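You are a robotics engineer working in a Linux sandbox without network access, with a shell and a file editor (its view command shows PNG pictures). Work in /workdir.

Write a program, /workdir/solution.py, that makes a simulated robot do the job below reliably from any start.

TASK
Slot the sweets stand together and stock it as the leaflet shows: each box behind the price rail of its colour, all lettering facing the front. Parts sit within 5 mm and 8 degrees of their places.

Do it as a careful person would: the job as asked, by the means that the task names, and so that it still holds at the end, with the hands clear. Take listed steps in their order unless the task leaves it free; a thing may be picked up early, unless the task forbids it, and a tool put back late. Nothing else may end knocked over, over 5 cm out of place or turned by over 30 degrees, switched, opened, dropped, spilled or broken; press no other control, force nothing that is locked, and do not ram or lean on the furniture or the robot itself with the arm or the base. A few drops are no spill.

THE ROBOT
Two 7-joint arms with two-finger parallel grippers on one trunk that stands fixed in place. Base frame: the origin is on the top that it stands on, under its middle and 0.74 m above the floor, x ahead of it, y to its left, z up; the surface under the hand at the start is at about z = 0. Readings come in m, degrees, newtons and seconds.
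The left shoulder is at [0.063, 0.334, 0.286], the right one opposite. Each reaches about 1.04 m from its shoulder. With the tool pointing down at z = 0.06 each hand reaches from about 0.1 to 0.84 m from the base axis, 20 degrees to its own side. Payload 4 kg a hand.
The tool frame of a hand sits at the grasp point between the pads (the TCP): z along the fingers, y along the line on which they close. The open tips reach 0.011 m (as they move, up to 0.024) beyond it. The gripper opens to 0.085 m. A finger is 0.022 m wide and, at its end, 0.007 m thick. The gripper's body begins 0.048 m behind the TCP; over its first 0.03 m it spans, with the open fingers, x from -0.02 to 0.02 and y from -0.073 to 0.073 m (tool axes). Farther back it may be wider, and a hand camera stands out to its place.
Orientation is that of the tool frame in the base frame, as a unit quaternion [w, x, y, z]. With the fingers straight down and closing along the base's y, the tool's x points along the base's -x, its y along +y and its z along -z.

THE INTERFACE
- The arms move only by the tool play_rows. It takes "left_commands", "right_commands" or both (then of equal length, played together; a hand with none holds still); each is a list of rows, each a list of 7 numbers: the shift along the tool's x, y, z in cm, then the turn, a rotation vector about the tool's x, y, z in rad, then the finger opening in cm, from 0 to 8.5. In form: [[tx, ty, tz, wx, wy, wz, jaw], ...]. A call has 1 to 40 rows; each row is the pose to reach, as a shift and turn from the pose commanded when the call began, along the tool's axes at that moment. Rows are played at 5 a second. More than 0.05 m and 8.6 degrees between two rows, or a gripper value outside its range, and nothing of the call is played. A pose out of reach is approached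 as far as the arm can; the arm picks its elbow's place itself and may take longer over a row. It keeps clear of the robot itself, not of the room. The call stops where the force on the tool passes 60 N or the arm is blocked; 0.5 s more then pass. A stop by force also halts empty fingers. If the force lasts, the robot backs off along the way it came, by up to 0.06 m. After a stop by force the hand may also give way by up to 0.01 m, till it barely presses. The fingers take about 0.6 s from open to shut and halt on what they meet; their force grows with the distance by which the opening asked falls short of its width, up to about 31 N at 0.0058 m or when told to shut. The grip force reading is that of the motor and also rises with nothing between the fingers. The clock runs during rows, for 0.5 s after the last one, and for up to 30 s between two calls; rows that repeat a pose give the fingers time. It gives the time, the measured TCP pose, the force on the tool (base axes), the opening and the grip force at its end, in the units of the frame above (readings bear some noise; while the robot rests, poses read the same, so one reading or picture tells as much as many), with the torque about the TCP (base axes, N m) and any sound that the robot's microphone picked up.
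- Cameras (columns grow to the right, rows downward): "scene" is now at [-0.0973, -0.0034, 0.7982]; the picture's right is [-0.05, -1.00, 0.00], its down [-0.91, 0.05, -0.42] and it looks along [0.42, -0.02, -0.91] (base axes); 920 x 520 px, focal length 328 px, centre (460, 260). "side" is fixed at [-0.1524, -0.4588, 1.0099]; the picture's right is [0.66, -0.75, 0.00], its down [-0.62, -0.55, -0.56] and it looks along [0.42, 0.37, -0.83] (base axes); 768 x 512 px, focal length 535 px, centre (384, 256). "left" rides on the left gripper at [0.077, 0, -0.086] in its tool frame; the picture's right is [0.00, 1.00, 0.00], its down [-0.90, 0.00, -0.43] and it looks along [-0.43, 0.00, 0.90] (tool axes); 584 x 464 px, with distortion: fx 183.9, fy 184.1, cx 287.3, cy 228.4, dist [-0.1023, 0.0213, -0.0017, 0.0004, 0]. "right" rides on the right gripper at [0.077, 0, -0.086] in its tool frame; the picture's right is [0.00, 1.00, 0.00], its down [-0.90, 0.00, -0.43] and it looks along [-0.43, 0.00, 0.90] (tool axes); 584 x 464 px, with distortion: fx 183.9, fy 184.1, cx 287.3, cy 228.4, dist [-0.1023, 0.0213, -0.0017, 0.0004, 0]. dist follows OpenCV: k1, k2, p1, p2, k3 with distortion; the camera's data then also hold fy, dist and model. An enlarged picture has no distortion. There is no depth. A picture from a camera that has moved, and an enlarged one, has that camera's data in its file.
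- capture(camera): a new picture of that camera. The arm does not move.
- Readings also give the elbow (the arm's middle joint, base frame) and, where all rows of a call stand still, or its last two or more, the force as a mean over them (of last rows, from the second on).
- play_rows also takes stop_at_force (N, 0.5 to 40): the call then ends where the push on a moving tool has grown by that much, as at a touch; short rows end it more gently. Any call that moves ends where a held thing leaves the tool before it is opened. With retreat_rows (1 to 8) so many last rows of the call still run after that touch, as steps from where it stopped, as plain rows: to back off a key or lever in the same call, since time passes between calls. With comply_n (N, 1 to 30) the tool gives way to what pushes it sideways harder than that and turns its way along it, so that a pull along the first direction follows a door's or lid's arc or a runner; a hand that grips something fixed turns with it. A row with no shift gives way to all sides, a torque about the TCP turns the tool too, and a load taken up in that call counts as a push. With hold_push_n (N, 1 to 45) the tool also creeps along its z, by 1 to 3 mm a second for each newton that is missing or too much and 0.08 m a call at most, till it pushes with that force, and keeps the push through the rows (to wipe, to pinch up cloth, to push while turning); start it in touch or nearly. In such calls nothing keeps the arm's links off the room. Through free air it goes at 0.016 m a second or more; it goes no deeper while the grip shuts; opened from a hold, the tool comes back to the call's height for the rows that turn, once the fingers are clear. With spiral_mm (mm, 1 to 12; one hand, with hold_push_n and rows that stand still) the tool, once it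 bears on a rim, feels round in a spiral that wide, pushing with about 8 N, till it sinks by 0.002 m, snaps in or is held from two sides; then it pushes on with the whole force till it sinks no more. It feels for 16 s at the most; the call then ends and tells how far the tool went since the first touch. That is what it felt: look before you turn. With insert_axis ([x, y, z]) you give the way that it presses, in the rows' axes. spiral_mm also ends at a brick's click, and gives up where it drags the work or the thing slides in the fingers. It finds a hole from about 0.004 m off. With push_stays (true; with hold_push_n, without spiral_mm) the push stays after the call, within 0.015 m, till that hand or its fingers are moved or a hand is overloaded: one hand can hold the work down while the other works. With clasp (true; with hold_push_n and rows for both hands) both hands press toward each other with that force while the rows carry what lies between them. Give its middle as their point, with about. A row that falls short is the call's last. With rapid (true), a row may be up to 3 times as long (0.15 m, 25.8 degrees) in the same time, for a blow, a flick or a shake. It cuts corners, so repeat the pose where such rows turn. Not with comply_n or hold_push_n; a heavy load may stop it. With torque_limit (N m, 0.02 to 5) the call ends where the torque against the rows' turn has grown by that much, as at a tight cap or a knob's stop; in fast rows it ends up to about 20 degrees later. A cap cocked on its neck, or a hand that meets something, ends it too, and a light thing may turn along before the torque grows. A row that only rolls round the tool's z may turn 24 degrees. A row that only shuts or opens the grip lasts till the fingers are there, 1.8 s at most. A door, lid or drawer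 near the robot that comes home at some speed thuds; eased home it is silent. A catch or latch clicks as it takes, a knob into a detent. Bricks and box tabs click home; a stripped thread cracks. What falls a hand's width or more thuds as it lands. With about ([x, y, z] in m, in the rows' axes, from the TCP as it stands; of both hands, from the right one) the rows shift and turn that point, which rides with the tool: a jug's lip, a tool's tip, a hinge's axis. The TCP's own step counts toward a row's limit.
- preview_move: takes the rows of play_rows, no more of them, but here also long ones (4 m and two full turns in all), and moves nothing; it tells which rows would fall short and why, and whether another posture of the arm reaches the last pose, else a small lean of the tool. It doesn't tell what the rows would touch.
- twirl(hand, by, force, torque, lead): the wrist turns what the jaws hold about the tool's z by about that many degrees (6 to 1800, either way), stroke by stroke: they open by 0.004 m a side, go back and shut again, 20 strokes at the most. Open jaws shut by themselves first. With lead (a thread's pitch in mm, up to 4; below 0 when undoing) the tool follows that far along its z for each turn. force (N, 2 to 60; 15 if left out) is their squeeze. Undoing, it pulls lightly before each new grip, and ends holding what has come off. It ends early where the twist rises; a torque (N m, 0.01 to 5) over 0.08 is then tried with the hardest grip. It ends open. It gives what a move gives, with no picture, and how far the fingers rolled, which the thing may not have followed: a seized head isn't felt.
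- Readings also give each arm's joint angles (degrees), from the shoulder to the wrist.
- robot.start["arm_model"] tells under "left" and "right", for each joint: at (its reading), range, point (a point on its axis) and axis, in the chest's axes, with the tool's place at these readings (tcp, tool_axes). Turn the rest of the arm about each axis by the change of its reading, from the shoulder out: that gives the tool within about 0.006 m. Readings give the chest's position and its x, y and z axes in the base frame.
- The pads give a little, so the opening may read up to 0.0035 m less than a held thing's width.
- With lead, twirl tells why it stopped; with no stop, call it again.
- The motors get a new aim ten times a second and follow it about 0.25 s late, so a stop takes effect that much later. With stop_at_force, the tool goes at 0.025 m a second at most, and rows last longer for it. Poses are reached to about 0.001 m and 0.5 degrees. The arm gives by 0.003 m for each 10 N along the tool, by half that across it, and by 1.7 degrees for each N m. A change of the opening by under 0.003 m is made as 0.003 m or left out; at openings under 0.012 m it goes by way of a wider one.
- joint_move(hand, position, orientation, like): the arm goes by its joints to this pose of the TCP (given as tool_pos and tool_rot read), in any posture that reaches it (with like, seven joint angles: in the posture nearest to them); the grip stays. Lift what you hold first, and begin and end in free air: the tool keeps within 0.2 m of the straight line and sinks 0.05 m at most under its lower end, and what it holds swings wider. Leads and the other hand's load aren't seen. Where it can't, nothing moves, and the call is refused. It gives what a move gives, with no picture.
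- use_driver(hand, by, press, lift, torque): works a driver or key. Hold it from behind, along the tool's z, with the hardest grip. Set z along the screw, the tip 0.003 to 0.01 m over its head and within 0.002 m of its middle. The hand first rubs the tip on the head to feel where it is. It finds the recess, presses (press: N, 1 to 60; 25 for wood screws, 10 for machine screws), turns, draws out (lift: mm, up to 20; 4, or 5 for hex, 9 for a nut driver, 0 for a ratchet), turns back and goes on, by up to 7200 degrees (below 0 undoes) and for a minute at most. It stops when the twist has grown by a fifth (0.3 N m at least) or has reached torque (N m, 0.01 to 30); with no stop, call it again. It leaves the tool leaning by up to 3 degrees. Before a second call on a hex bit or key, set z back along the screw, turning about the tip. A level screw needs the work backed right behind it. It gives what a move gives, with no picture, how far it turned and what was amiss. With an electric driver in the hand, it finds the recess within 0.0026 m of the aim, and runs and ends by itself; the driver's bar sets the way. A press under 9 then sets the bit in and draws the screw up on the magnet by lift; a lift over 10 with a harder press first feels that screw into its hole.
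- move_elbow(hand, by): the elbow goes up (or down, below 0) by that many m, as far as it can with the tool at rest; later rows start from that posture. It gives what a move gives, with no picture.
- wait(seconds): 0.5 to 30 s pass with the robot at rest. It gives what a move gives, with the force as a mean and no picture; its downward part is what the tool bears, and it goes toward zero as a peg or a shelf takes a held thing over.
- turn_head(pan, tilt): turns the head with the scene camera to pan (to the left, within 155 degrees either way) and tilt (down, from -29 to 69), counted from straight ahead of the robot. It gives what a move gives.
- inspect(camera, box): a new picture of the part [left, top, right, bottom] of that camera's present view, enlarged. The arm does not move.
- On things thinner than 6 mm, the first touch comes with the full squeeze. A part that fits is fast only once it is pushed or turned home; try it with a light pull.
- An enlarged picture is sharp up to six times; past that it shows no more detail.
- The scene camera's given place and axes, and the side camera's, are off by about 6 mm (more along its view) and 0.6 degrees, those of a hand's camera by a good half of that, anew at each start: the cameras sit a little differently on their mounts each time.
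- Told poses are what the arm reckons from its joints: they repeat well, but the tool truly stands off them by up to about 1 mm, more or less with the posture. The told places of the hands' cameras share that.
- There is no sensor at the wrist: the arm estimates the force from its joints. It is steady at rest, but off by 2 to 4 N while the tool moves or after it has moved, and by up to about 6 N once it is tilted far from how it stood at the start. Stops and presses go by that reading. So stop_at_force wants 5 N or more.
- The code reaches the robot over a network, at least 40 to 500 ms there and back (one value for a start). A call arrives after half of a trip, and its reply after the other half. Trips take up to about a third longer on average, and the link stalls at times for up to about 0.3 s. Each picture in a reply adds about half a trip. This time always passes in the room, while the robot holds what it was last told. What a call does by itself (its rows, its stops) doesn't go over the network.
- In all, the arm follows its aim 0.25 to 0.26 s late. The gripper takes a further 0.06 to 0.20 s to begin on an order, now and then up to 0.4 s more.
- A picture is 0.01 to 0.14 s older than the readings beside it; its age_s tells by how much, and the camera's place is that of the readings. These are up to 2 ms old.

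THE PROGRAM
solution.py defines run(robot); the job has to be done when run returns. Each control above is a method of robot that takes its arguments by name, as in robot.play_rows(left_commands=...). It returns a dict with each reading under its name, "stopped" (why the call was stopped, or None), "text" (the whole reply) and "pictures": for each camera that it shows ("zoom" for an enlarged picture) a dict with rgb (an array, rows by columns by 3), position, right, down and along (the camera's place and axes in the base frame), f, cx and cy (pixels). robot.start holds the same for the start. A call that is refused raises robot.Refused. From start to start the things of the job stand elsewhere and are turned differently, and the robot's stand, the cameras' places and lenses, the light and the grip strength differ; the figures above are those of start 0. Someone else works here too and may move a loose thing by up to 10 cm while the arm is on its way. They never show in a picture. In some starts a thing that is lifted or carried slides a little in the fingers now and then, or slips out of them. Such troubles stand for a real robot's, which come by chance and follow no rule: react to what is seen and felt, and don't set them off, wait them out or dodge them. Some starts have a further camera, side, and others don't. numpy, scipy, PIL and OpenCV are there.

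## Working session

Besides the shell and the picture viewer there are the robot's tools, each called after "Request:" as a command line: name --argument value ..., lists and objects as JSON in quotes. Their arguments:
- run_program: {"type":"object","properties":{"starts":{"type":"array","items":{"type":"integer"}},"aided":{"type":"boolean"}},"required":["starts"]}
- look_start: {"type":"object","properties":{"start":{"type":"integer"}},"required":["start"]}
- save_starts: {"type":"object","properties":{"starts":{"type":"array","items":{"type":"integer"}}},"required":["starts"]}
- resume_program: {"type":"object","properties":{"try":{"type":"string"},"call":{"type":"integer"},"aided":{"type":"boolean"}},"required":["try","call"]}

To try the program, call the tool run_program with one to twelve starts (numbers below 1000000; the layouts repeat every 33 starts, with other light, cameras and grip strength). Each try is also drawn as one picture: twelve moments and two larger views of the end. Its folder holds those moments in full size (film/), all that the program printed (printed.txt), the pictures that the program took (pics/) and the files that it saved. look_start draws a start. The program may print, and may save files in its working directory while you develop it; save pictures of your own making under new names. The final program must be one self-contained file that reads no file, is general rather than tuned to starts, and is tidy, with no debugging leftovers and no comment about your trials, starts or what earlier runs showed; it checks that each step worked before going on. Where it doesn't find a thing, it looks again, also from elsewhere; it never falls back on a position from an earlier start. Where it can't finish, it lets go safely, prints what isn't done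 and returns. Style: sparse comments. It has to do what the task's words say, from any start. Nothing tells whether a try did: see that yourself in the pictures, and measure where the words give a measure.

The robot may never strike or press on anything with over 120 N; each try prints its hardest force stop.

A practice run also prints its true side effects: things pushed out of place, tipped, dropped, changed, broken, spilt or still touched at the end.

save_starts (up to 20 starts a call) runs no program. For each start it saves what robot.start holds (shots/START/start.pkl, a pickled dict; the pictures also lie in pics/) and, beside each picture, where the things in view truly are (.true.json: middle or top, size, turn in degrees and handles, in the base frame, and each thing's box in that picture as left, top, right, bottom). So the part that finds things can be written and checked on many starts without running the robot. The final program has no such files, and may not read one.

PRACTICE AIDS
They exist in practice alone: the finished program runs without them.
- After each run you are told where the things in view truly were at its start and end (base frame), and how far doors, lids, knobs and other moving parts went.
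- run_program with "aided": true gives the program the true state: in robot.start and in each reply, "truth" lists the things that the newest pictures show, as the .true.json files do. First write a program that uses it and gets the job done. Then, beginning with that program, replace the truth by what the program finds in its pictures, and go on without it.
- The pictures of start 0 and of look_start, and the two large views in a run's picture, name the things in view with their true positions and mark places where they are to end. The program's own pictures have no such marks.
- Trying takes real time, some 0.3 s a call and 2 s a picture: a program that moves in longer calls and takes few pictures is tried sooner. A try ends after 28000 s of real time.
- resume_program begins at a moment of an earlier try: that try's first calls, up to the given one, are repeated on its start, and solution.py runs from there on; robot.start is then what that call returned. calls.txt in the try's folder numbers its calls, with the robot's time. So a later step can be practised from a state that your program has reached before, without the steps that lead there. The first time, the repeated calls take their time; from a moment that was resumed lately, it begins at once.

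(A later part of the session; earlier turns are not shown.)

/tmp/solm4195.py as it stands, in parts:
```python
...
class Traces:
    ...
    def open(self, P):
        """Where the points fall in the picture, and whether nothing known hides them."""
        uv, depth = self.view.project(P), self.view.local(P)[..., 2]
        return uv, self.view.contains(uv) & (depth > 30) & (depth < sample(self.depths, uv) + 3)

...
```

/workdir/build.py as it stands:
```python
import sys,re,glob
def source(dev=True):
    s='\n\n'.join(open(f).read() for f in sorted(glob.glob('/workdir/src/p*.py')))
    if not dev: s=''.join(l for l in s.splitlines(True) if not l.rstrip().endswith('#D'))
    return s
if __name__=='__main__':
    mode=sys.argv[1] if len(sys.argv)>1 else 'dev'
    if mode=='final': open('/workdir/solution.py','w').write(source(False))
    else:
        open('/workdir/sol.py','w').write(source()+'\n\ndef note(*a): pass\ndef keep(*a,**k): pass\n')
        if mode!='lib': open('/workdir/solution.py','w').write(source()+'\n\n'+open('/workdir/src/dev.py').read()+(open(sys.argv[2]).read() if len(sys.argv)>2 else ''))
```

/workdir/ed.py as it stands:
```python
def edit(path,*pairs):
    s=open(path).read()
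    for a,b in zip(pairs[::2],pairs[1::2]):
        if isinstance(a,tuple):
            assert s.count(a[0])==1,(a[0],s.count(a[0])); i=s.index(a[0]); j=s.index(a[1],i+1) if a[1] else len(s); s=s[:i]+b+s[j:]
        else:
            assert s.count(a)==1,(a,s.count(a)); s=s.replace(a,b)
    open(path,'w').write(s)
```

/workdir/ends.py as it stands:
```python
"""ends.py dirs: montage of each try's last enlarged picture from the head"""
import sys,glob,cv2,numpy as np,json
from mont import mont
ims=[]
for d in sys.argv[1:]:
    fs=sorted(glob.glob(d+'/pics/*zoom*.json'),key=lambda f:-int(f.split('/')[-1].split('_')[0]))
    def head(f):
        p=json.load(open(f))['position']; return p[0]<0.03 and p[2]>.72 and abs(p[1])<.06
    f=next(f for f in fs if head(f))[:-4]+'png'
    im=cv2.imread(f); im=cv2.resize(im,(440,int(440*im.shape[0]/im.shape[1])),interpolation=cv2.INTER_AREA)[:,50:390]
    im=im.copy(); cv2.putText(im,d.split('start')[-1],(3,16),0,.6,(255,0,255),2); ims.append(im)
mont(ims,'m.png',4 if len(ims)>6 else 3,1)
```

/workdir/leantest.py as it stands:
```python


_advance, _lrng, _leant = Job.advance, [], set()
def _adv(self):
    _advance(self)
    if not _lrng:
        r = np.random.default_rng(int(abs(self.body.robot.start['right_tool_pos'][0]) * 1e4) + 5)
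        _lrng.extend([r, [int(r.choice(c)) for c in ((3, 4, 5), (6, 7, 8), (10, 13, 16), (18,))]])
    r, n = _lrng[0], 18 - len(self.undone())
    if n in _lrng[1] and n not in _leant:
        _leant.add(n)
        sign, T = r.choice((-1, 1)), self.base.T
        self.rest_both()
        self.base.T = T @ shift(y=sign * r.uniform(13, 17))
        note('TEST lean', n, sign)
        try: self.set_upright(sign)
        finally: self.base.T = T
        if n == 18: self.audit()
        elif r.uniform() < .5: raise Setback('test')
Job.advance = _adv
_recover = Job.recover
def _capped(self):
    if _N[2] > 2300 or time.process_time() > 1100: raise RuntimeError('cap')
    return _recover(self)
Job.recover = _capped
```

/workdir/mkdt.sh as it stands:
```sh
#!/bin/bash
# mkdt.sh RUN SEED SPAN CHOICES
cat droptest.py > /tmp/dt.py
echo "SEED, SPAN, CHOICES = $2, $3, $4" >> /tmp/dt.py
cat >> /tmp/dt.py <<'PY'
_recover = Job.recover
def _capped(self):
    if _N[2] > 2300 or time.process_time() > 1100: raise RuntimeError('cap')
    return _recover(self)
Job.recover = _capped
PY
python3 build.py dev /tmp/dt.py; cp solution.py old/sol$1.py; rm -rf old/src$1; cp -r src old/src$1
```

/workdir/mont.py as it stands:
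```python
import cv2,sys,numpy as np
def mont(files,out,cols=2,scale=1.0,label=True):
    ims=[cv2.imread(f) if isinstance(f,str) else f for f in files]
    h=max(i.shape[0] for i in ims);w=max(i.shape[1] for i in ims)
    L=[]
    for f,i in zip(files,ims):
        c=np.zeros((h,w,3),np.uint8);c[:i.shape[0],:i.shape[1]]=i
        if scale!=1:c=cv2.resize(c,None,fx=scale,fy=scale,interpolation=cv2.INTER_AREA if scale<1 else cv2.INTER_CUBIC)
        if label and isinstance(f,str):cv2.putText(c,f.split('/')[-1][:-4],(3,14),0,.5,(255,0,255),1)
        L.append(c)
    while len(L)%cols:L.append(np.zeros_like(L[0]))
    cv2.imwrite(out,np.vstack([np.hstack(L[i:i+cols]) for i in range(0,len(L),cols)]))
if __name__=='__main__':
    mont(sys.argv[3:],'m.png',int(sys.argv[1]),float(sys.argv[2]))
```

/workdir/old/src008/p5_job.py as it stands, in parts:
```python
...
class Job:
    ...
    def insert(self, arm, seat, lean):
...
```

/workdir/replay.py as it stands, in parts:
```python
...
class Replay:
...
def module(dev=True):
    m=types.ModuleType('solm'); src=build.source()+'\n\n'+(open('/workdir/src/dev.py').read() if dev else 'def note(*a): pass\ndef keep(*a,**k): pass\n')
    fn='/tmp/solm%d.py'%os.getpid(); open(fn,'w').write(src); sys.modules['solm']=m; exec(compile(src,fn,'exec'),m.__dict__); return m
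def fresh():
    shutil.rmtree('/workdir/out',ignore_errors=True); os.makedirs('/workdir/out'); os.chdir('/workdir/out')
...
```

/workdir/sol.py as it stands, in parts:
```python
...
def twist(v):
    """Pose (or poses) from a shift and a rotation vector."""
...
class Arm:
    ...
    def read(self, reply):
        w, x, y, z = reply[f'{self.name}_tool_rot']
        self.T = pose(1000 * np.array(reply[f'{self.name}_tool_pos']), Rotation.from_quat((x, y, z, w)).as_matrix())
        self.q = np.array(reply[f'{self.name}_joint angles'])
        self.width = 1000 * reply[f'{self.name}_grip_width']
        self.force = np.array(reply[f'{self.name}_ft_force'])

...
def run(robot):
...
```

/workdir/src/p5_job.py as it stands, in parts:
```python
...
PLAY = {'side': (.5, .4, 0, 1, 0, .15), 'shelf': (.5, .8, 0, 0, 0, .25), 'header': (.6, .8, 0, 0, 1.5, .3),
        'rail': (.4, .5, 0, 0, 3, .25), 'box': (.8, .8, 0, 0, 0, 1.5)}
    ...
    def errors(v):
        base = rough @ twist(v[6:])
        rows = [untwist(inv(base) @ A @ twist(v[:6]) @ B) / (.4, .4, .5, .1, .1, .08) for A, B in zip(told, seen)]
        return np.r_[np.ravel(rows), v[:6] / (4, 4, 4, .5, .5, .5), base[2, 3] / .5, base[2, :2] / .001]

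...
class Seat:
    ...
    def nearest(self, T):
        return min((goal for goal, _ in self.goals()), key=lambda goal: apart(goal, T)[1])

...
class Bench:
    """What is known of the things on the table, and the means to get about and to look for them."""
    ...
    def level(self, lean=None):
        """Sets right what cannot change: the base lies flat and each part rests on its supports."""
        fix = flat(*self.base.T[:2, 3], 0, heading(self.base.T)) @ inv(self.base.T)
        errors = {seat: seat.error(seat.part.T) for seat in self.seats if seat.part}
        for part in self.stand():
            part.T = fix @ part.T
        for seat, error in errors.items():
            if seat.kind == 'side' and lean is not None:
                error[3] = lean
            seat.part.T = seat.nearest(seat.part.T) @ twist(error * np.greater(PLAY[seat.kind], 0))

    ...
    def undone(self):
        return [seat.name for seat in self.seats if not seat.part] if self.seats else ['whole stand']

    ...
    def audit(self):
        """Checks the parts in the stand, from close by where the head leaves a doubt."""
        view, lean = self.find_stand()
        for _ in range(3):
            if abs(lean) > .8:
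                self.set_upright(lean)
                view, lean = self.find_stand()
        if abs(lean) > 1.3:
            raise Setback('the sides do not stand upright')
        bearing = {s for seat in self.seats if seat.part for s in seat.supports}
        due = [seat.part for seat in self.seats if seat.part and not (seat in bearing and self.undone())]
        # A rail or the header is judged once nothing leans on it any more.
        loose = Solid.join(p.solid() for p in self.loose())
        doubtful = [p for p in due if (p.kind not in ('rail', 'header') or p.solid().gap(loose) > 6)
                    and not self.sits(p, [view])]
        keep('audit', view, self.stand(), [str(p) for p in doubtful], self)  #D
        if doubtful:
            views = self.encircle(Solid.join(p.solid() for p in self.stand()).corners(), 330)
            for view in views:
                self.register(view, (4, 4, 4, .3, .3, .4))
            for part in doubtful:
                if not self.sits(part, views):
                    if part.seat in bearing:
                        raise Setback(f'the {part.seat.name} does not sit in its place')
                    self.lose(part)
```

View /workdir/m.png

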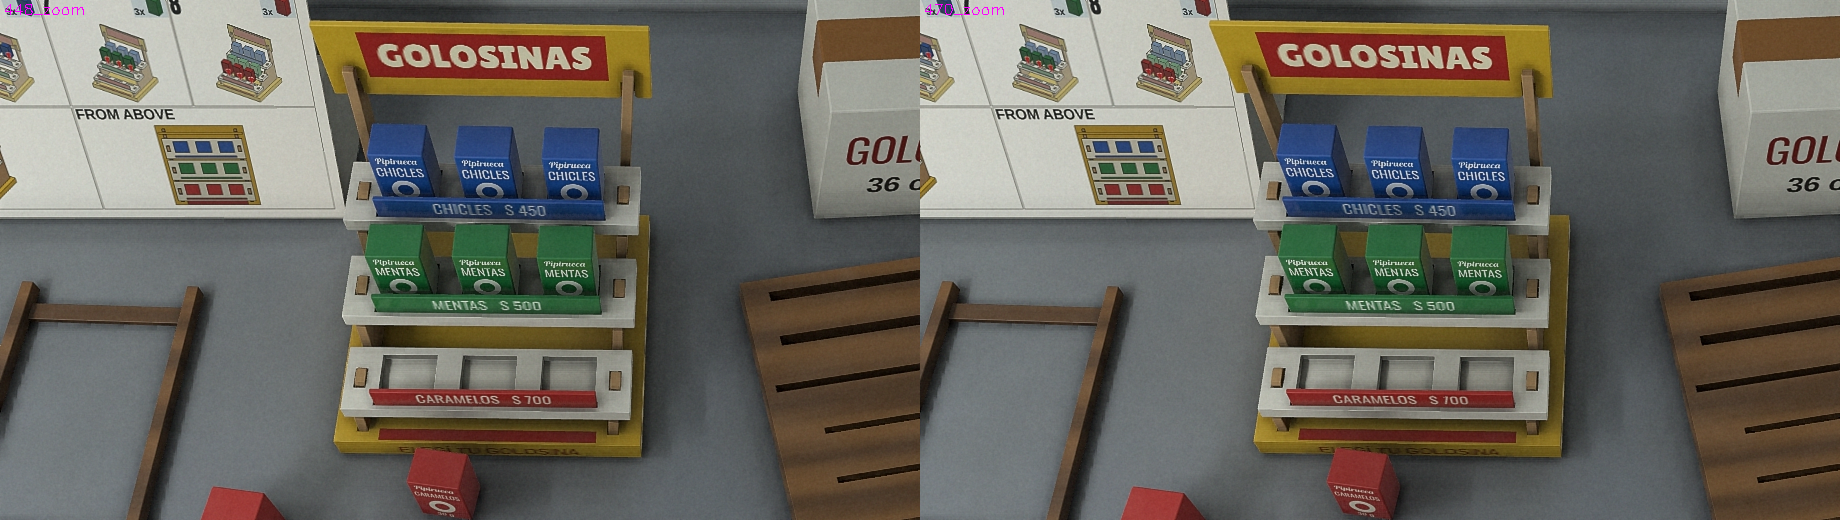

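```bash
cd /workdir && cat > /tmp/e4.py <<'E'
from ed import edit
edit('src/p5_job.py',
"""        for seat, error in errors.items():
            if seat.kind == 'side' and lean is not None:
                error[3] = lean
""","""        for seat, error in errors.items():
            if lean is not None:
                error = np.r_[0, 0, 0, lean * (seat.kind == 'side'), 0, 0]
""",
"""        if abs(lean) > 1.3:
""","""        if abs(lean) > 1.3 and not self.undone():
""")
E
PYTHONPATH=/workdir python3 /tmp/e4.py; cat > /tmp/rp.py <<'E'
import sys; sys.path.insert(0,'/workdir')
import replay
R=replay.Replay(sys.argv[1],int(sys.argv[2])); replay.fresh(); m=replay.module()
exec(open('/workdir/'+sys.argv[3]).read(),m.__dict__)
# keep the old behaviour until the given call so that the recorded calls still match
lv=m.Bench.level
def level(self,lean=None):
    if lean is None or m._N[0]>=int(sys.argv[4]): return lv(self,lean)
    es={s:s.error(s.part.T) for s in self.seats if s.part}
    for s,e in es.items():
        if s.kind=='side': e[3]=lean
        s.part.T=s.nearest(s.part.T)@m.twist(e*m.np.greater(m.PLAY[s.kind],0))
m.Bench.level=level
m.run(R)
E
timeout 560 python3 /tmp/rp.py runs/019_start136 440 leantest.py 399 | tail -3; grep -E "TEST|UPRIGHT|SETBACK|sway|lost|Diverged" out/log.txt | tail -14 | cut -c1-150
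```

```text
replay.Diverged: 416: joint_move but recorded play_rows

sim 868 s, real 92 s, cpu 99
[165 361s 38s]   sway -0.25 [ 0.19 -1.81  0.68 -0.    0.03 -0.02]
[165 361s 38s]   sway -0.25 [-0.25 -1.18 -0.72 -0.08  0.04  0.03]
[191 409s 41s]   sway 0.0 [-0.74 -0.83  0.9  -0.01  0.06  0.07]
[191 409s 41s]   sway 0.0 [ 0.08 -0.83 -0.33 -0.05 -0.01  0.  ]
[253 518s 45s] TEST lean 8 -1
[253 518s 45s] UPRIGHT -1 left 56 [ 510.  299.  252. -127.  128.   -0.]
[354 694s 51s] TEST lean 13 -1
[354 694s 51s] UPRIGHT -1 left 56 [ 508.  294.  252.  127. -128.    0.]
[398 788s 53s] SETBACK the right green box does not sit in its place
[398 788s 53s]   lost green box [410.  94. 111.]
[400 792s 53s]   sway 4.0 [-0.29 -0.64 -0.25 -0.04  0.02  0.03]
[400 792s 54s]   sway 4.0 [-1.78 -0.81 -2.37 -0.07  0.09  0.1 ]
    if s.rec[s.i][0]!=name: raise Diverged(f'{s.i}: {name} but recorded {s.rec[s.i][0]}')
replay.Diverged: 416: joint_move but recorded play_rows
```

```bash
cd /workdir && ./mkdt.sh 020 3 "(.65,1.)" "[(3,4,5,6,7,8),(9,10,11,12,13,14),(15,16,17)]" && python3 -c "import ast;ast.parse(open('solution.py').read())"
```

```text
(no output)
```

Request:
run_program --starts '[140,141,142,143,144,145,146,147,148,149,150,151]' --aided true

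```text
start 140: the program ran to its end; ended at 1218 s after 649 calls; force stops 0; side effects: none; picture: runs/020_start140/film.png
truly, at the start (base frame, m): stepped side middle [0.443, -0.504, 0.106], turned -95.0 degrees; stepped side middle [0.487, -0.507, 0.106], turned -95.0 degrees; white shelf middle [0.139, 0.202, 0.012], turned -169.0 degrees; red price rail middle [0.312, -0.493, 0.023], turned -95.0 degrees; toffee box middle [0.248, -0.095, 0.028], turned -99.0 degrees; toffee box middle [0.142, -0.266, 0.028], turned -89.0 degrees; toffee box middle [0.2, 0.043, 0.028], turned -75.0 degrees; white shelf middle [0.322, 0.182, 0.018], turned -90.0 degrees; green price rail middle [0.356, -0.497, 0.023], turned -95.0 degrees; mint box middle [0.333, -0.316, 0.028], turned -102.0 degrees; mint box middle [0.159, -0.034, 0.028], turned -69.0 degrees; mint box middle [0.243, -0.263, 0.028], turned -61.0 degrees; white shelf middle [0.415, 0.239, 0.018], turned 97.0 degrees; blue price rail middle [0.268, -0.489, 0.023], turned -95.0 degrees; gum box middle [0.252, -0.031, 0.028], turned -99.0 degrees; gum box middle [0.153, -0.142, 0.028], turned -65.0 degrees
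truly, at the end (base frame, m): stepped side middle [0.418, -0.238, 0.11], turned 0.0 degrees; stepped side middle [0.417, -0.042, 0.11], turned 0.0 degrees; white shelf middle [0.466, -0.14, 0.118], turned -90.0 degrees; red price rail middle [0.323, -0.14, 0.057], turned -90.0 degrees; toffee box middle [0.351, -0.077, 0.074], turned -90.0 degrees; toffee box middle [0.351, -0.202, 0.074], turned 90.0 degrees; toffee box middle [0.35, -0.139, 0.074], turned -90.0 degrees; white shelf middle [0.346, -0.139, 0.046], turned -90.0 degrees; green price rail middle [0.384, -0.14, 0.093], turned -90.0 degrees; mint box middle [0.41, -0.203, 0.11], turned -90.0 degrees; mint box middle [0.41, -0.078, 0.11], turned -90.0 degrees; mint box middle [0.41, -0.141, 0.11], turned -90.0 degrees; white shelf middle [0.405, -0.141, 0.082], turned -90.0 degrees; blue price rail middle [0.445, -0.14, 0.129], turned -90.0 degrees; gum box middle [0.471, -0.203, 0.146], turned -90.0 degrees; gum box middle [0.471, -0.14, 0.146], turned -90.0 degrees
The stand is assembled and stocked.
sim 1218 s, real 4657 s, cpu 100

start 141: the program ran to its end; ended at 1060 s after 558 calls; force stops 0; side effects: none; picture: runs/020_start141/film.png
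truly, at the start (base frame, m): stepped side middle [0.405, -0.16, 0.106], turned -88.0 degrees; stepped side middle [0.449, -0.159, 0.106], turned -88.0 degrees; white shelf middle [0.079, 0.494, 0.009], turned 168.0 degrees; red price rail middle [0.273, -0.164, 0.023], turned -88.0 degrees; toffee box middle [0.258, 0.198, 0.028], turned -7.0 degrees; toffee box middle [0.115, 0.107, 0.028], turned -55.0 degrees; toffee box middle [0.107, 0.214, 0.028], turned -102.0 degrees; white shelf middle [0.272, 0.465, 0.018], turned -98.0 degrees; green price rail middle [0.317, -0.162, 0.023], turned -88.0 degrees; mint box middle [0.254, 0.043, 0.028], turned -152.0 degrees; mint box middle [0.173, 0.24, 0.028], turned -90.0 degrees; mint box middle [0.185, 0.005, 0.028], turned -74.0 degrees; white shelf middle [0.361, 0.452, 0.018], turned -98.0 degrees; blue price rail middle [0.229, -0.165, 0.023], turned -88.0 degrees; gum box middle [0.233, 0.297, 0.028], turned -43.0 degrees; gum box middle [0.173, 0.143, 0.028], turned -96.0 degrees
truly, at the end (base frame, m): stepped side middle [0.418, 0.062, 0.11], turned 0.0 degrees; stepped side middle [0.418, 0.258, 0.11], turned 0.0 degrees; white shelf middle [0.466, 0.16, 0.118], turned -90.0 degrees; red price rail middle [0.323, 0.161, 0.057], turned -90.0 degrees; toffee box middle [0.352, 0.161, 0.074], turned 90.0 degrees; toffee box middle [0.351, 0.224, 0.074], turned -90.0 degrees; toffee box middle [0.352, 0.099, 0.074], turned 90.0 degrees; white shelf middle [0.406, 0.16, 0.082], turned -90.0 degrees; green price rail middle [0.384, 0.16, 0.093], turned -90.0 degrees; mint box middle [0.411, 0.223, 0.11], turned -91.0 degrees; mint box middle [0.409, 0.098, 0.11], turned 89.0 degrees; mint box middle [0.41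, 0.16, 0.11], turned -90.0 degrees; white shelf middle [0.346, 0.161, 0.046], turned -90.0 degrees; blue price rail middle [0.444, 0.16, 0.129], turned -90.0 degrees; gum box middle [0.471, 0.223, 0.146], turned -90.0 degrees; gum box middle [0.471, 0.16, 0.146], turned -90.0 degrees
The stand is assembled and stocked.
sim 1060 s, real 4038 s, cpu 86

start 142: the program ran to its end; ended at 898 s after 501 calls; force stops 0; side effects: none; picture: runs/020_start142/film.png
truly, at the start (base frame, m): stepped side middle [0.402, -0.385, 0.106], turned -84.0 degrees; stepped side middle [0.446, -0.38, 0.106], turned -84.0 degrees; white shelf middle [0.047, 0.156, 0.006], turned -159.0 degrees; red price rail middle [0.271, -0.4, 0.023], turned -84.0 degrees; toffee box middle [0.255, 0.002, 0.028], turned -90.0 degrees; toffee box middle [0.144, -0.186, 0.028], turned -99.0 degrees; toffee box middle [0.135, 0.033, 0.028], turned -77.0 degrees; white shelf middle [0.325, 0.277, 0.018], turned -100.0 degrees; green price rail middle [0.315, -0.395, 0.023], turned -84.0 degrees; mint box middle [0.316, -0.199, 0.028], turned -108.0 degrees; mint box middle [0.197, 0.101, 0.028], turned -81.0 degrees; mint box middle [0.249, -0.163, 0.028], turned -114.0 degrees; white shelf middle [0.414, 0.261, 0.018], turned -100.0 degrees; blue price rail middle [0.227, -0.404, 0.023], turned -84.0 degrees; gum box middle [0.271, 0.088, 0.028], turned -97.0 degrees; gum box middle [0.193, -0.061, 0.028], turned -113.0 degrees
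truly, at the end (base frame, m): stepped side middle [0.418, -0.138, 0.11], turned 0.0 degrees; stepped side middle [0.418, 0.058, 0.11], turned 0.0 degrees; white shelf middle [0.466, -0.04, 0.118], turned -90.0 degrees; red price rail middle [0.323, -0.039, 0.057], turned -90.0 degrees; toffee box middle [0.35, 0.022, 0.074], turned -90.0 degrees; toffee box middle [0.35, -0.039, 0.074], turned -90.0 degrees; toffee box middle [0.351, -0.101, 0.074], turned -90.0 degrees; white shelf middle [0.345, -0.039, 0.046], turned -90.0 degrees; green price rail middle [0.385, -0.039, 0.093], turned -90.0 degrees; mint box middle [0.412, 0.023, 0.11], turned 90.0 degrees; mint box middle [0.411, -0.039, 0.11], turned -90.0 degrees; mint box middle [0.411, -0.101, 0.11], turned -90.0 degrees; white shelf middle [0.406, -0.039, 0.082], turned -90.0 degrees; blue price rail middle [0.445, -0.04, 0.129], turned -90.0 degrees; gum box middle [0.47, -0.102, 0.146], turned -90.0 degrees; gum box middle [0.47, 0.022, 0.146], turned -90.0 degrees
The stand is assembled and stocked.
sim 898 s, real 3384 s, cpu 99

start 143: the program ran to its end; ended at 1159 s after 553 calls; force stops 0; side effects: none; picture: runs/020_start143/film.png
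truly, at the start (base frame, m): stepped side middle [0.368, -0.31, 0.106], turned -103.0 degrees; stepped side middle [0.41, -0.32, 0.106], turned -103.0 degrees; white shelf middle [0.208, 0.359, 0.018], turned -63.0 degrees; red price rail middle [0.239, -0.28, 0.023], turned -103.0 degrees; toffee box middle [0.253, 0.094, 0.028], turned 88.0 degrees; toffee box middle [0.105, 0.043, 0.028], turned -102.0 degrees; toffee box middle [0.11, 0.103, 0.028], turned -169.0 degrees; white shelf middle [0.331, 0.322, 0.018], turned -89.0 degrees; green price rail middle [0.282, -0.29, 0.023], turned -103.0 degrees; mint box middle [0.234, -0.088, 0.028], turned -109.0 degrees; mint box middle [0.198, 0.147, 0.028], turned -87.0 degrees; mint box middle [0.182, -0.032, 0.028], turned -94.0 degrees; white shelf middle [0.421, 0.324, 0.018], turned -89.0 degrees; blue price rail middle [0.196, -0.27, 0.023], turned -103.0 degrees; gum box middle [0.25, 0.151, 0.028], turned -93.0 degrees; gum box middle [0.193, 0.04, 0.028], turned -98.0 degrees
truly, at the end (base frame, m): stepped side middle [0.418, -0.038, 0.11], turned 0.0 degrees; stepped side middle [0.418, 0.158, 0.11], turned 0.0 degrees; white shelf middle [0.466, 0.06, 0.118], turned -90.0 degrees; red price rail middle [0.324, 0.059, 0.057], turned -90.0 degrees; toffee box middle [0.351, 0.122, 0.074], turned 90.0 degrees; toffee box middle [0.352, -0.002, 0.074], turned 91.0 degrees; toffee box middle [0.351, 0.059, 0.074], turned -90.0 degrees; white shelf middle [0.346, 0.059, 0.046], turned -90.0 degrees; green price rail middle [0.385, 0.061, 0.093], turned -90.0 degrees; mint box middle [0.411, -0.002, 0.11], turned -90.0 degrees; mint box middle [0.411, 0.122, 0.11], turned -90.0 degrees; mint box middle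 [0.412, 0.06, 0.11], turned -90.0 degrees; white shelf middle [0.406, 0.06, 0.082], turned -90.0 degrees; blue price rail middle [0.444, 0.06, 0.129], turned -90.0 degrees; gum box middle [0.471, -0.002, 0.146], turned -90.0 degrees; gum box middle [0.471, 0.06, 0.146], turned 90.0 degrees
The stand is assembled and stocked.
sim 1158 s, real 4386 s, cpu 99

start 144: the program ran to its end; ended at 918 s after 530 calls; force stops 0; side effects: none; picture: runs/020_start144/film.png
truly, at the start (base frame, m): stepped side middle [0.344, -0.459, 0.106], turned -75.0 degrees; stepped side middle [0.387, -0.448, 0.106], turned -75.0 degrees; white shelf middle [0.136, 0.145, 0.009], turned -133.0 degrees; red price rail middle [0.216, -0.492, 0.023], turned -75.0 degrees; toffee box middle [0.26, -0.104, 0.028], turned -93.0 degrees; toffee box middle [0.138, -0.184, 0.028], turned -174.0 degrees; toffee box middle [0.167, -0.001, 0.028], turned -64.0 degrees; white shelf middle [0.308, 0.116, 0.017], turned 97.0 degrees; green price rail middle [0.259, -0.481, 0.023], turned -75.0 degrees; mint box middle [0.254, -0.235, 0.028], turned -108.0 degrees; mint box middle [0.139, -0.119, 0.028], turned -63.0 degrees; mint box middle [0.174, -0.241, 0.028], turned -118.0 degrees; white shelf middle [0.476, 0.127, 0.006], turned 99.0 degrees; blue price rail middle [0.174, -0.503, 0.023], turned -75.0 degrees; gum box middle [0.272, -0.044, 0.028], turned -84.0 degrees; gum box middle [0.212, -0.163, 0.028], turned -93.0 degrees
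truly, at the end (base frame, m): stepped side middle [0.418, -0.238, 0.11], turned 0.0 degrees; stepped side middle [0.418, -0.042, 0.11], turned 0.0 degrees; white shelf middle [0.406, -0.14, 0.082], turned -90.0 degrees; red price rail middle [0.326, -0.14, 0.057], turned -90.0 degrees; toffee box middle [0.352, -0.078, 0.074], turned 89.0 degrees; toffee box middle [0.351, -0.202, 0.074], turned 90.0 degrees; toffee box middle [0.351, -0.14, 0.074], turned -91.0 degrees; white shelf middle [0.346, -0.14, 0.046], turned -90.0 degrees; green price rail middle [0.385, -0.14, 0.093], turned -90.0 degrees; mint box middle [0.411, -0.079, 0.11], turned -90.0 degrees; mint box middle [0.411, -0.14, 0.11], turned -90.0 degrees; mint box middle [0.41, -0.202, 0.11], turned -90.0 degrees; white shelf middle [0.466, -0.139, 0.118], turned -90.0 degrees; blue price rail middle [0.445, -0.139, 0.129], turned -90.0 degrees; gum box middle [0.471, -0.077, 0.146], turned -91.0 degrees; gum box middle [0.471, -0.14, 0.146], turned -90.0 degrees
The stand is assembled and stocked.
sim 918 s, real 3629 s, cpu 79

start 145: the program ran to its end; ended at 966 s after 541 calls; force stops 0; side effects: none; picture: runs/020_start145/film.png
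truly, at the start (base frame, m): stepped side middle [0.384, -0.363, 0.106], turned -87.0 degrees; stepped side middle [0.428, -0.36, 0.106], turned -87.0 degrees; white shelf middle [0.113, 0.19, 0.014], turned 156.0 degrees; red price rail middle [0.252, -0.37, 0.023], turned -87.0 degrees; toffee box middle [0.206, -0.056, 0.028], turned -95.0 degrees; toffee box middle [0.133, -0.254, 0.028], turned -111.0 degrees; toffee box middle [0.107, 0.068, 0.028], turned -82.0 degrees; white shelf middle [0.291, 0.25, 0.018], turned 85.0 degrees; green price rail middle [0.296, -0.367, 0.023], turned -87.0 degrees; mint box middle [0.194, -0.193, 0.028], turned -92.0 degrees; mint box middle [0.273, 0.102, 0.028], turned -94.0 degrees; mint box middle [0.135, -0.171, 0.028], turned -109.0 degrees; white shelf middle [0.448, 0.225, 0.006], turned -88.0 degrees; blue price rail middle [0.208, -0.372, 0.023], turned -87.0 degrees; gum box middle [0.148, -0.017, 0.028], turned -78.0 degrees; gum box middle [0.142, -0.081, 0.028], turned -111.0 degrees
truly, at the end (base frame, m): stepped side middle [0.367, -0.188, 0.11], turned 0.0 degrees; stepped side middle [0.367, 0.008, 0.11], turned 0.0 degrees; white shelf middle [0.355, -0.089, 0.082], turned -90.0 degrees; red price rail middle [0.275, -0.089, 0.057], turned -90.0 degrees; toffee box middle [0.301, -0.027, 0.074], turned -90.0 degrees; toffee box middle [0.3, -0.152, 0.074], turned 90.0 degrees; toffee box middle [0.3, -0.089, 0.074], turned 90.0 degrees; white shelf middle [0.295, -0.089, 0.046], turned -90.0 degrees; green price rail middle [0.332, -0.09, 0.093], turned -90.0 degrees; mint box middle [0.359, -0.027, 0.11], turned 90.0 degrees; mint box middle [0.359, -0.09, 0.11], turned -89.0 degrees; mint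 box middle [0.36, -0.151, 0.11], turned -90.0 degrees; white shelf middle [0.416, -0.089, 0.118], turned -90.0 degrees; blue price rail middle [0.394, -0.089, 0.129], turned -90.0 degrees; gum box middle [0.42, -0.027, 0.146], turned -90.0 degrees; gum box middle [0.421, -0.09, 0.146], turned -90.0 degrees
The stand is assembled and stocked.
sim 966 s, real 3675 s, cpu 89

start 146: the program ran to its end; ended at 1229 s after 563 calls; force stops 0; side effects: none; picture: runs/020_start146/film.png
truly, at the start (base frame, m): stepped side middle [0.458, -0.52, 0.106], turned -90.0 degrees; stepped side middle [0.502, -0.52, 0.106], turned -90.0 degrees; white shelf middle [0.212, 0.22, 0.018], turned -95.0 degrees; red price rail middle [0.326, -0.52, 0.023], turned -90.0 degrees; toffee box middle [0.268, -0.09, 0.028], turned -84.0 degrees; toffee box middle [0.12, -0.175, 0.028], turned -57.0 degrees; toffee box middle [0.239, 0.026, 0.028], turned -80.0 degrees; white shelf middle [0.106, 0.119, 0.006], turned 89.0 degrees; green price rail middle [0.37, -0.52, 0.023], turned -90.0 degrees; mint box middle [0.355, -0.305, 0.028], turned -63.0 degrees; mint box middle [0.131, -0.086, 0.028], turned 20.0 degrees; mint box middle [0.182, -0.292, 0.028], turned -82.0 degrees; white shelf middle [0.431, 0.268, 0.018], turned -118.0 degrees; blue price rail middle [0.282, -0.521, 0.023], turned -90.0 degrees; gum box middle [0.344, 0.044, 0.028], turned -64.0 degrees; gum box middle [0.178, -0.015, 0.028], turned -72.0 degrees
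truly, at the end (base frame, m): stepped side middle [0.417, -0.042, 0.11], turned 0.0 degrees; stepped side middle [0.417, -0.238, 0.11], turned 0.0 degrees; white shelf middle [0.345, -0.14, 0.046], turned -90.0 degrees; red price rail middle [0.323, -0.14, 0.057], turned -90.0 degrees; toffee box middle [0.349, -0.079, 0.074], turned -90.0 degrees; toffee box middle [0.35, -0.141, 0.074], turned -90.0 degrees; toffee box middle [0.349, -0.203, 0.074], turned -91.0 degrees; white shelf middle [0.465, -0.14, 0.118], turned -91.0 degrees; green price rail middle [0.383, -0.141, 0.093], turned -90.0 degrees; mint box middle [0.409, -0.141, 0.11], turned -90.0 degrees; mint box middle [0.409, -0.079, 0.11], turned -91.0 degrees; mint box middle [0.409, -0.203, 0.11], turned 90.0 degrees; white shelf middle [0.405, -0.14, 0.082], turned -90.0 degrees; blue price rail middle [0.444, -0.14, 0.129], turned -90.0 degrees; gum box middle [0.47, -0.079, 0.146], turned -90.0 degrees; gum box middle [0.469, -0.141, 0.146], turned -91.0 degrees
The stand is assembled and stocked.
sim 1228 s, real 4672 s, cpu 84

start 147: the program ran to its end; ended at 1101 s after 516 calls; force stops 0; side effects: none; picture: runs/020_start147/film.png
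truly, at the start (base frame, m): stepped side middle [0.431, -0.302, 0.106], turned -100.0 degrees; stepped side middle [0.474, -0.309, 0.106], turned -100.0 degrees; white shelf middle [0.195, 0.394, 0.018], turned 112.0 degrees; red price rail middle [0.301, -0.278, 0.023], turned -100.0 degrees; toffee box middle [0.263, 0.086, 0.028], turned -103.0 degrees; toffee box middle [0.202, -0.086, 0.028], turned -82.0 degrees; toffee box middle [0.187, 0.223, 0.028], turned -79.0 degrees; white shelf middle [0.274, 0.39, 0.018], turned -68.0 degrees; green price rail middle [0.344, -0.286, 0.023], turned -100.0 degrees; mint box middle [0.252, -0.093, 0.028], turned -85.0 degrees; mint box middle [0.137, 0.146, 0.028], turned -38.0 degrees; mint box middle [0.136, -0.008, 0.028], turned 45.0 degrees; white shelf middle [0.357, 0.424, 0.018], turned -68.0 degrees; blue price rail middle [0.258, -0.271, 0.023], turned -100.0 degrees; gum box middle [0.219, 0.156, 0.028], turned -155.0 degrees; gum box middle [0.195, 0.065, 0.028], turned -76.0 degrees
truly, at the end (base frame, m): stepped side middle [0.417, -0.038, 0.11], turned 0.0 degrees; stepped side middle [0.417, 0.158, 0.11], turned 0.0 degrees; white shelf middle [0.466, 0.061, 0.118], turned -90.0 degrees; red price rail middle [0.325, 0.06, 0.057], turned -90.0 degrees; toffee box middle [0.352, 0.123, 0.074], turned 90.0 degrees; toffee box middle [0.351, -0.002, 0.074], turned -90.0 degrees; toffee box middle [0.35, 0.061, 0.074], turned -90.0 degrees; white shelf middle [0.406, 0.061, 0.082], turned -90.0 degrees; green price rail middle [0.384, 0.061, 0.093], turned -90.0 degrees; mint box middle [0.411, -0.001, 0.11], turned -90.0 degrees; mint box middle [0.409, 0.123, 0.11], turned -90.0 degrees; mint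 box middle [0.411, 0.061, 0.11], turned 90.0 degrees; white shelf middle [0.346, 0.061, 0.046], turned -90.0 degrees; blue price rail middle [0.445, 0.06, 0.129], turned -90.0 degrees; gum box middle [0.471, -0.001, 0.146], turned -90.0 degrees; gum box middle [0.471, 0.061, 0.146], turned -90.0 degrees
The stand is assembled and stocked.
sim 1101 s, real 4164 s, cpu 109

start 148: the program ran to its end; ended at 951 s after 506 calls; force stops 0; side effects: none; picture: runs/020_start148/film.png
truly, at the start (base frame, m): stepped side middle [0.403, -0.197, 0.106], turned -107.0 degrees; stepped side middle [0.445, -0.21, 0.106], turned -107.0 degrees; white shelf middle [0.172, 0.541, 0.009], turned -39.0 degrees; red price rail middle [0.276, -0.159, 0.023], turned -107.0 degrees; toffee box middle [0.255, 0.207, 0.028], turned -89.0 degrees; toffee box middle [0.168, 0.019, 0.028], turned -75.0 degrees; toffee box middle [0.233, 0.345, 0.028], turned -176.0 degrees; white shelf middle [0.334, 0.494, 0.018], turned -89.0 degrees; green price rail middle [0.318, -0.171, 0.023], turned -107.0 degrees; mint box middle [0.255, 0.044, 0.028], turned -69.0 degrees; mint box middle [0.182, 0.239, 0.028], turned -83.0 degrees; mint box middle [0.199, 0.092, 0.028], turned -88.0 degrees; white shelf middle [0.424, 0.496, 0.018], turned -89.0 degrees; blue price rail middle [0.234, -0.146, 0.023], turned -107.0 degrees; gum box middle [0.254, 0.277, 0.028], turned -82.0 degrees; gum box middle [0.16, 0.164, 0.028], turned -93.0 degrees
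truly, at the end (base frame, m): stepped side middle [0.417, 0.062, 0.11], turned 0.0 degrees; stepped side middle [0.417, 0.258, 0.11], turned 0.0 degrees; white shelf middle [0.465, 0.16, 0.118], turned -90.0 degrees; red price rail middle [0.324, 0.159, 0.057], turned -90.0 degrees; toffee box middle [0.349, 0.221, 0.074], turned -90.0 degrees; toffee box middle [0.349, 0.159, 0.074], turned -90.0 degrees; toffee box middle [0.35, 0.097, 0.074], turned 90.0 degrees; white shelf middle [0.405, 0.16, 0.082], turned -90.0 degrees; green price rail middle [0.384, 0.16, 0.093], turned -90.0 degrees; mint box middle [0.41, 0.159, 0.11], turned -90.0 degrees; mint box middle [0.41, 0.098, 0.11], turned 90.0 degrees; mint box middle [0.41, 0.222, 0.11], turned -91.0 degrees; white shelf middle [0.345, 0.159, 0.046], turned -90.0 degrees; blue price rail middle [0.444, 0.16, 0.129], turned -90.0 degrees; gum box middle [0.469, 0.16, 0.146], turned -90.0 degrees; gum box middle [0.471, 0.222, 0.146], turned -91.0 degrees
The stand is assembled and stocked.
sim 950 s, real 3554 s, cpu 71

start 149: the program ran to its end; ended at 1291 s after 589 calls; force stops 0; side effects: none; picture: runs/020_start149/film.png
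truly, at the start (base frame, m): stepped side middle [0.346, -0.463, 0.106], turned -99.0 degrees; stepped side middle [0.389, -0.47, 0.106], turned -99.0 degrees; white shelf middle [0.073, 0.168, 0.006], turned 25.0 degrees; red price rail middle [0.215, -0.442, 0.023], turned -99.0 degrees; toffee box middle [0.198, -0.046, 0.028], turned -92.0 degrees; toffee box middle [0.138, -0.252, 0.028], turned -128.0 degrees; toffee box middle [0.09, 0.053, 0.028], turned -69.0 degrees; white shelf middle [0.322, 0.204, 0.018], turned -72.0 degrees; green price rail middle [0.259, -0.449, 0.023], turned -99.0 degrees; mint box middle [0.279, -0.258, 0.028], turned -91.0 degrees; mint box middle [0.086, -0.077, 0.028], turned -86.0 degrees; mint box middle [0.131, -0.176, 0.028], turned -88.0 degrees; white shelf middle [0.416, 0.248, 0.018], turned -86.0 degrees; blue price rail middle [0.172, -0.434, 0.023], turned -99.0 degrees; gum box middle [0.219, 0.042, 0.028], turned -106.0 degrees; gum box middle [0.147, -0.091, 0.028], turned -86.0 degrees
truly, at the end (base frame, m): stepped side middle [0.367, -0.188, 0.11], turned 0.0 degrees; stepped side middle [0.367, 0.008, 0.11], turned 0.0 degrees; white shelf middle [0.415, -0.09, 0.118], turned -90.0 degrees; red price rail middle [0.274, -0.09, 0.057], turned -90.0 degrees; toffee box middle [0.301, -0.027, 0.074], turned 90.0 degrees; toffee box middle [0.301, -0.152, 0.074], turned 90.0 degrees; toffee box middle [0.3, -0.089, 0.074], turned -90.0 degrees; white shelf middle [0.295, -0.089, 0.046], turned -90.0 degrees; green price rail middle [0.335, -0.089, 0.093], turned -90.0 degrees; mint box middle [0.361, -0.089, 0.11], turned -90.0 degrees; mint box middle [0.36, -0.152, 0.11], turned 90.0 degrees; mint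 box middle [0.36, -0.027, 0.11], turned -90.0 degrees; white shelf middle [0.355, -0.089, 0.082], turned -90.0 degrees; blue price rail middle [0.394, -0.09, 0.129], turned -90.0 degrees; gum box middle [0.42, -0.151, 0.146], turned -90.0 degrees; gum box middle [0.42, -0.089, 0.146], turned 89.0 degrees
The stand is assembled and stocked.
sim 1290 s, real 4892 s, cpu 135

start 150: the program ran to its end; ended at 1856 s after 498 calls; force stops 0; side effects: none; picture: runs/020_start150/film.png
truly, at the start (base frame, m): stepped side middle [0.449, -0.427, 0.106], turned -94.0 degrees; stepped side middle [0.493, -0.429, 0.106], turned -94.0 degrees; white shelf middle [0.155, 0.131, 0.012], turned 37.0 degrees; red price rail middle [0.317, -0.418, 0.023], turned -94.0 degrees; toffee box middle [0.262, -0.117, 0.028], turned -75.0 degrees; toffee box middle [0.175, -0.32, 0.028], turned -101.0 degrees; toffee box middle [0.141, -0.044, 0.028], turned -101.0 degrees; white shelf middle [0.303, 0.134, 0.018], turned -96.0 degrees; green price rail middle [0.361, -0.421, 0.023], turned -94.0 degrees; mint box middle [0.251, -0.233, 0.028], turned -88.0 degrees; mint box middle [0.205, -0.012, 0.028], turned -96.0 degrees; mint box middle [0.139, -0.107, 0.028], turned -70.0 degrees; white shelf middle [0.393, 0.125, 0.018], turned -96.0 degrees; blue price rail middle [0.273, -0.415, 0.023], turned -94.0 degrees; gum box middle [0.261, -0.034, 0.028], turned -97.0 degrees; gum box middle [0.187, -0.174, 0.028], turned -21.0 degrees
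truly, at the end (base frame, m): stepped side middle [0.417, -0.041, 0.11], turned 0.0 degrees; stepped side middle [0.418, -0.237, 0.11], turned 0.0 degrees; white shelf middle [0.465, -0.111, 0.088], turned -90.0 degrees; red price rail middle [0.317, -0.418, 0.023], turned -94.0 degrees; toffee box middle [0.262, -0.117, 0.028], turned -75.0 degrees; toffee box middle [0.175, -0.32, 0.028], turned -101.0 degrees; toffee box middle [0.141, -0.044, 0.028], turned -101.0 degrees; white shelf middle [0.346, -0.14, 0.046], turned -90.0 degrees; green price rail middle [0.361, -0.421, 0.023], turned -94.0 degrees; mint box middle [0.251, -0.233, 0.028], turned -88.0 degrees; mint box middle [0.205, -0.012, 0.028], turned -96.0 degrees; mint box middle [0.139, -0.107, 0.028], turned -70.0 degrees; white shelf middle [0.405, -0.14, 0.082], turned -90.0 degrees; blue price rail middle [0.273, -0.415, 0.023], turned -94.0 degrees; gum box middle [0.261, -0.034, 0.028], turned -97.0 degrees; gum box middle [0.187, -0.174, 0.028], turned -21.0 degrees
Not done: top shelf, header, blue rail, green rail, red rail, left blue box, middle blue box, right blue box, left green box, middle green box, right green box, left red box, middle red box, right red box. Last trouble: a white shelf is not to be found.
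sim 1856 s, real 6451 s, cpu 930

start 151: the program ran to its end; ended at 1282 s after 541 calls; force stops 0; side effects: none; picture: runs/020_start151/film.png
truly, at the start (base frame, m): stepped side middle [0.409, -0.614, 0.106], turned -102.0 degrees; stepped side middle [0.452, -0.624, 0.106], turned -102.0 degrees; white shelf middle [0.169, 0.123, 0.006], turned 50.0 degrees; red price rail middle [0.28, -0.587, 0.023], turned -102.0 degrees; toffee box middle [0.264, -0.205, 0.028], turned -107.0 degrees; toffee box middle [0.175, -0.394, 0.028], turned -64.0 degrees; toffee box middle [0.143, -0.107, 0.028], turned -76.0 degrees; white shelf middle [0.329, 0.025, 0.018], turned -93.0 degrees; green price rail middle [0.323, -0.596, 0.023], turned -102.0 degrees; mint box middle [0.257, -0.39, 0.028], turned -101.0 degrees; mint box middle [0.14, -0.248, 0.028], turned -74.0 degrees; mint box middle [0.16, -0.315, 0.028], turned -113.0 degrees; white shelf middle [0.467, 0.033, 0.014], turned 88.0 degrees; blue price rail middle [0.237, -0.578, 0.023], turned -102.0 degrees; gum box middle [0.253, -0.128, 0.028], turned -63.0 degrees; gum box middle [0.163, -0.179, 0.028], turned -115.0 degrees
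truly, at the end (base frame, m): stepped side middle [0.417, -0.338, 0.11], turned 0.0 degrees; stepped side middle [0.418, -0.142, 0.11], turned 0.0 degrees; white shelf middle [0.465, -0.24, 0.118], turned -90.0 degrees; red price rail middle [0.322, -0.239, 0.057], turned -90.0 degrees; toffee box middle [0.35, -0.178, 0.074], turned -90.0 degrees; toffee box middle [0.35, -0.302, 0.074], turned -90.0 degrees; toffee box middle [0.35, -0.239, 0.074], turned -90.0 degrees; white shelf middle [0.345, -0.239, 0.046], turned -90.0 degrees; green price rail middle [0.383, -0.239, 0.093], turned -90.0 degrees; mint box middle [0.411, -0.301, 0.11], turned -90.0 degrees; mint box middle [0.41, -0.177, 0.11], turned 90.0 degrees; mint box middle [0.41, -0.239, 0.11], turned 90.0 degrees; white shelf middle [0.405, -0.239, 0.082], turned -90.0 degrees; blue price rail middle [0.444, -0.239, 0.129], turned -90.0 degrees; gum box middle [0.47, -0.178, 0.146], turned 89.0 degrees; gum box middle [0.47, -0.24, 0.146], turned -90.0 degrees
The stand is assembled and stocked.
sim 1281 s, real 4868 s, cpu 240
```

```bash
cd /workdir; for s in 140 141 142 143 144 145 146 147 148 149 150 151; do echo == $s; grep -E "TEST|UPRIGHT|SETBACK|drag|ASIDE" runs/020_start$s/log.txt | cut -c1-105 | awk 'NR<=12'; done; python3 ends.py runs/020_*
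```

```text
== 140
[150 286s 1117s] SETBACK the white shelf slipped out of the right hand
[200 391s 1506s] TEST drop yellow header 0.69 [ 490. -357.  265.]
[202 394s 1517s] SETBACK the yellow header slipped out of the right hand
[327 616s 2394s] SETBACK the blue box slipped out of the left hand
[349 666s 2574s] SETBACK a part is not where it was
[412 794s 2974s] SETBACK the blue box slipped out of the left hand
[429 832s 3088s] plan ASIDE [ 210.86 -169.9     0.87    0.04   -0.37 -168.65] left cost 8.1 at [264. -48.
[454 877s 3220s] TEST drop blue box 0.69 [ 383. -212.  191.]
[456 879s 3228s] SETBACK the blue box slipped out of the left hand
[569 1066s 4025s] TEST drop red box 0.85 [333. -86. 165.]
[571 1069s 4042s] SETBACK the red box slipped out of the left hand
== 141
[81 181s 672s] SETBACK the white shelf slipped out of the left hand
[129 274s 1026s] TEST drop white shelf 0.71 [409. 291. 179.]
[131 277s 1036s] SETBACK the white shelf slipped out of the left hand
[172 354s 1332s] plan ASIDE [361.43 452.41  11.95   0.04  -0.38  -8.33] left cost 31.3 at [  78.  499.   
[316 597s 2286s] TEST drop blue box 0.93 [448. 172. 287.]
[318 600s 2297s] SETBACK the blue box slipped out of the right hand
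[447 846s 3148s] SETBACK a part is not where it was
[473 898s 3285s] TEST drop red box 0.95 [341. 218. 175.]
[475 900s 3296s] SETBACK the red box slipped out of the right hand
== 142
[106 206s 829s] TEST drop white shelf 0.89 [426.  14. 279.]
[108 208s 838s] SETBACK the white shelf slipped out of the right hand
[127 253s 989s] UPRIGHT -1.0 left 92 [ 508.  101.  220. -127.  127.   -0.]
[320 546s 2172s] TEST drop green box 0.97 [407. -10. 211.]
[322 548s 2182s] SETBACK the green box slipped out of the left hand
[442 768s 2954s] TEST drop red box 0.99 [332. -63. 128.]
[444 771s 2969s] SETBACK the red box slipped out of the left hand
== 143
[105 235s 913s] TEST drop white shelf 0.79 [431. 134. 270.]
[107 238s 925s] SETBACK the white shelf slipped out of the right hand
[249 519s 2043s] SETBACK a part is not where it was
[277 602s 2298s] TEST drop blue box 0.66 [350. 118. 179.]
[279 605s 2308s] SETBACK the blue box slipped out of the right hand
[296 647s 2452s] plan ASIDE [193.37  40.55   1.62  -0.22  -0.15  -8.45] right cost 6.9 at [234.  44.   2.
[364 786s 2940s] plan ASIDE [193.37  40.55   1.62  -0.23   0.33 171.55] right cost 9.4 at [252. 150.   1.
[497 1024s 3823s] TEST drop red box 0.78 [293.  26. 158.]
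[499 1026s 3834s] SETBACK the red box slipped out of the right hand
== 144
[187 330s 1394s] TEST drop green rail 0.79 [ 399. -237.  171.]
[189 332s 1403s] SETBACK the green rail slipped out of the right hand
[332 587s 2397s] TEST drop blue box 0.65 [ 376. -203.  196.]
[334 589s 2410s] SETBACK the blue box slipped out of the left hand
[439 760s 3015s] TEST drop red box 0.86 [322. -89. 135.]
[441 763s 3025s] SETBACK the red box slipped out of the left hand
== 145
[108 225s 910s] SETBACK the white shelf slipped out of the right hand
[160 325s 1285s] TEST drop white shelf 0.81 [362.  -3. 210.]
[162 328s 1296s] SETBACK the white shelf slipped out of the left hand
[345 608s 2384s] TEST drop green box 0.99 [344. -55. 204.]
[347 610s 2396s] SETBACK the green box slipped out of the left hand
[364 651s 2542s] plan ASIDE [ 148.08  -17.09    1.49    0.14    0.01 -167.89] right cost 20.7 at [367. -2
[464 823s 3112s] TEST drop red box 0.9 [276. -49. 167.]
[466 825s 3124s] SETBACK the red box slipped out of the right hand
== 146
[216 471s 1855s] TEST drop red rail 0.92 [ 346. -170.  204.]
[218 474s 1867s] SETBACK the red rail slipped out of the right hand
[244 550s 2108s] SETBACK a part is not where it was
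[399 882s 3249s] TEST drop green box 0.85 [ 406. -177.  208.]
[401 885s 3258s] SETBACK the green box slipped out of the left hand
[506 1098s 4180s] TEST drop red box 0.76 [ 324. -135.  173.]
[508 1101s 4192s] SETBACK the red box slipped out of the left hand
[527 1150s 4344s] plan ASIDE [343.46  45.07  -0.15  -0.02  -0.09  26.34] right cost 26.1 at [213.  14.  1
== 147
[138 337s 1330s] SETBACK no free way for the right arm
[264 595s 2314s] SETBACK a part is not where it was
[385 818s 3055s] TEST drop green box 0.77 [360. -46. 168.]
[387 821s 3065s] SETBACK the green box slipped out of the left hand
[435 925s 3370s] TEST drop red box 0.75 [305. 108. 137.]
[437 928s 3379s] SETBACK the red box slipped out of the right hand
== 148
[110 236s 936s] TEST drop white shelf 0.92 [417. 210. 225.]
[112 239s 946s] SETBACK the white shelf slipped out of the left hand
[339 620s 2419s] TEST drop green box 0.67 [344. 115. 156.]
[341 624s 2434s] SETBACK the green box slipped out of the right hand
[449 828s 3124s] TEST drop red box 0.85 [346. 152. 215.]
[451 831s 3139s] SETBACK the red box slipped out of the right hand
== 149
[225 469s 1891s] TEST drop red rail 0.79 [ 288. -196.  119.]
[227 472s 1904s] SETBACK the red rail slipped out of the left hand
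[295 640s 2513s] TEST drop blue box 0.73 [ 319. -120.  210.]
[297 643s 2528s] SETBACK the blue box slipped out of the left hand
[379 839s 3171s] SETBACK the green box slipped out of the left hand
[462 1016s 3867s] TEST drop red box 0.76 [263. -39. 144.]
[464 1019s 3884s] SETBACK the red box slipped out of the left hand
[514 1137s 4354s] SETBACK the red box slipped out of the right hand
[554 1221s 4674s] plan ASIDE [146.66 -91.52   1.05  -0.25  -0.05   3.55] left cost 11.2 at [ 137. -250.  
== 150
[113 222s 866s] TEST drop white shelf 0.68 [421.   5. 215.]
[115 224s 877s] SETBACK the white shelf slipped out of the right hand
[133 281s 1069s] UPRIGHT 2.5 right 70 [ 506. -282.  220.  128.  127.    0.]
[184 366s 1415s] SETBACK the top shelf does not sit in its place
[281 867s 3119s] SETBACK a part is not where it was
[304 964s 3412s] SETBACK a part is not where it was
[327 1057s 3830s] SETBACK a part is not where it was
[349 1146s 4207s] SETBACK a part is not where it was
[378 1248s 4586s] SETBACK the fingers did not get hold of the white shelf
[400 1327s 4854s] SETBACK a part is not where it was
[424 1406s 5047s] SETBACK a part is not where it was
[496 1827s 6361s] SETBACK a white shelf is not to be found
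== 151
[108 256s 969s] TEST drop white shelf 0.78 [ 448. -161.  259.]
[110 258s 980s] SETBACK the white shelf slipped out of the left hand
[303 781s 2951s] TEST drop blue box 1.0 [ 466. -176.  251.]
[305 784s 2961s] SETBACK the blue box slipped out of the right hand
[481 1142s 4358s] TEST drop red box 0.93 [ 334. -303.  207.]
[483 1144s 4378s] SETBACK the red box slipped out of the left hand
[501 1206s 4623s] plan ASIDE [ 162.5  -178.4     0.63   -0.1    -0.17  -25.16] right cost 25.3 at [ 331. 
```

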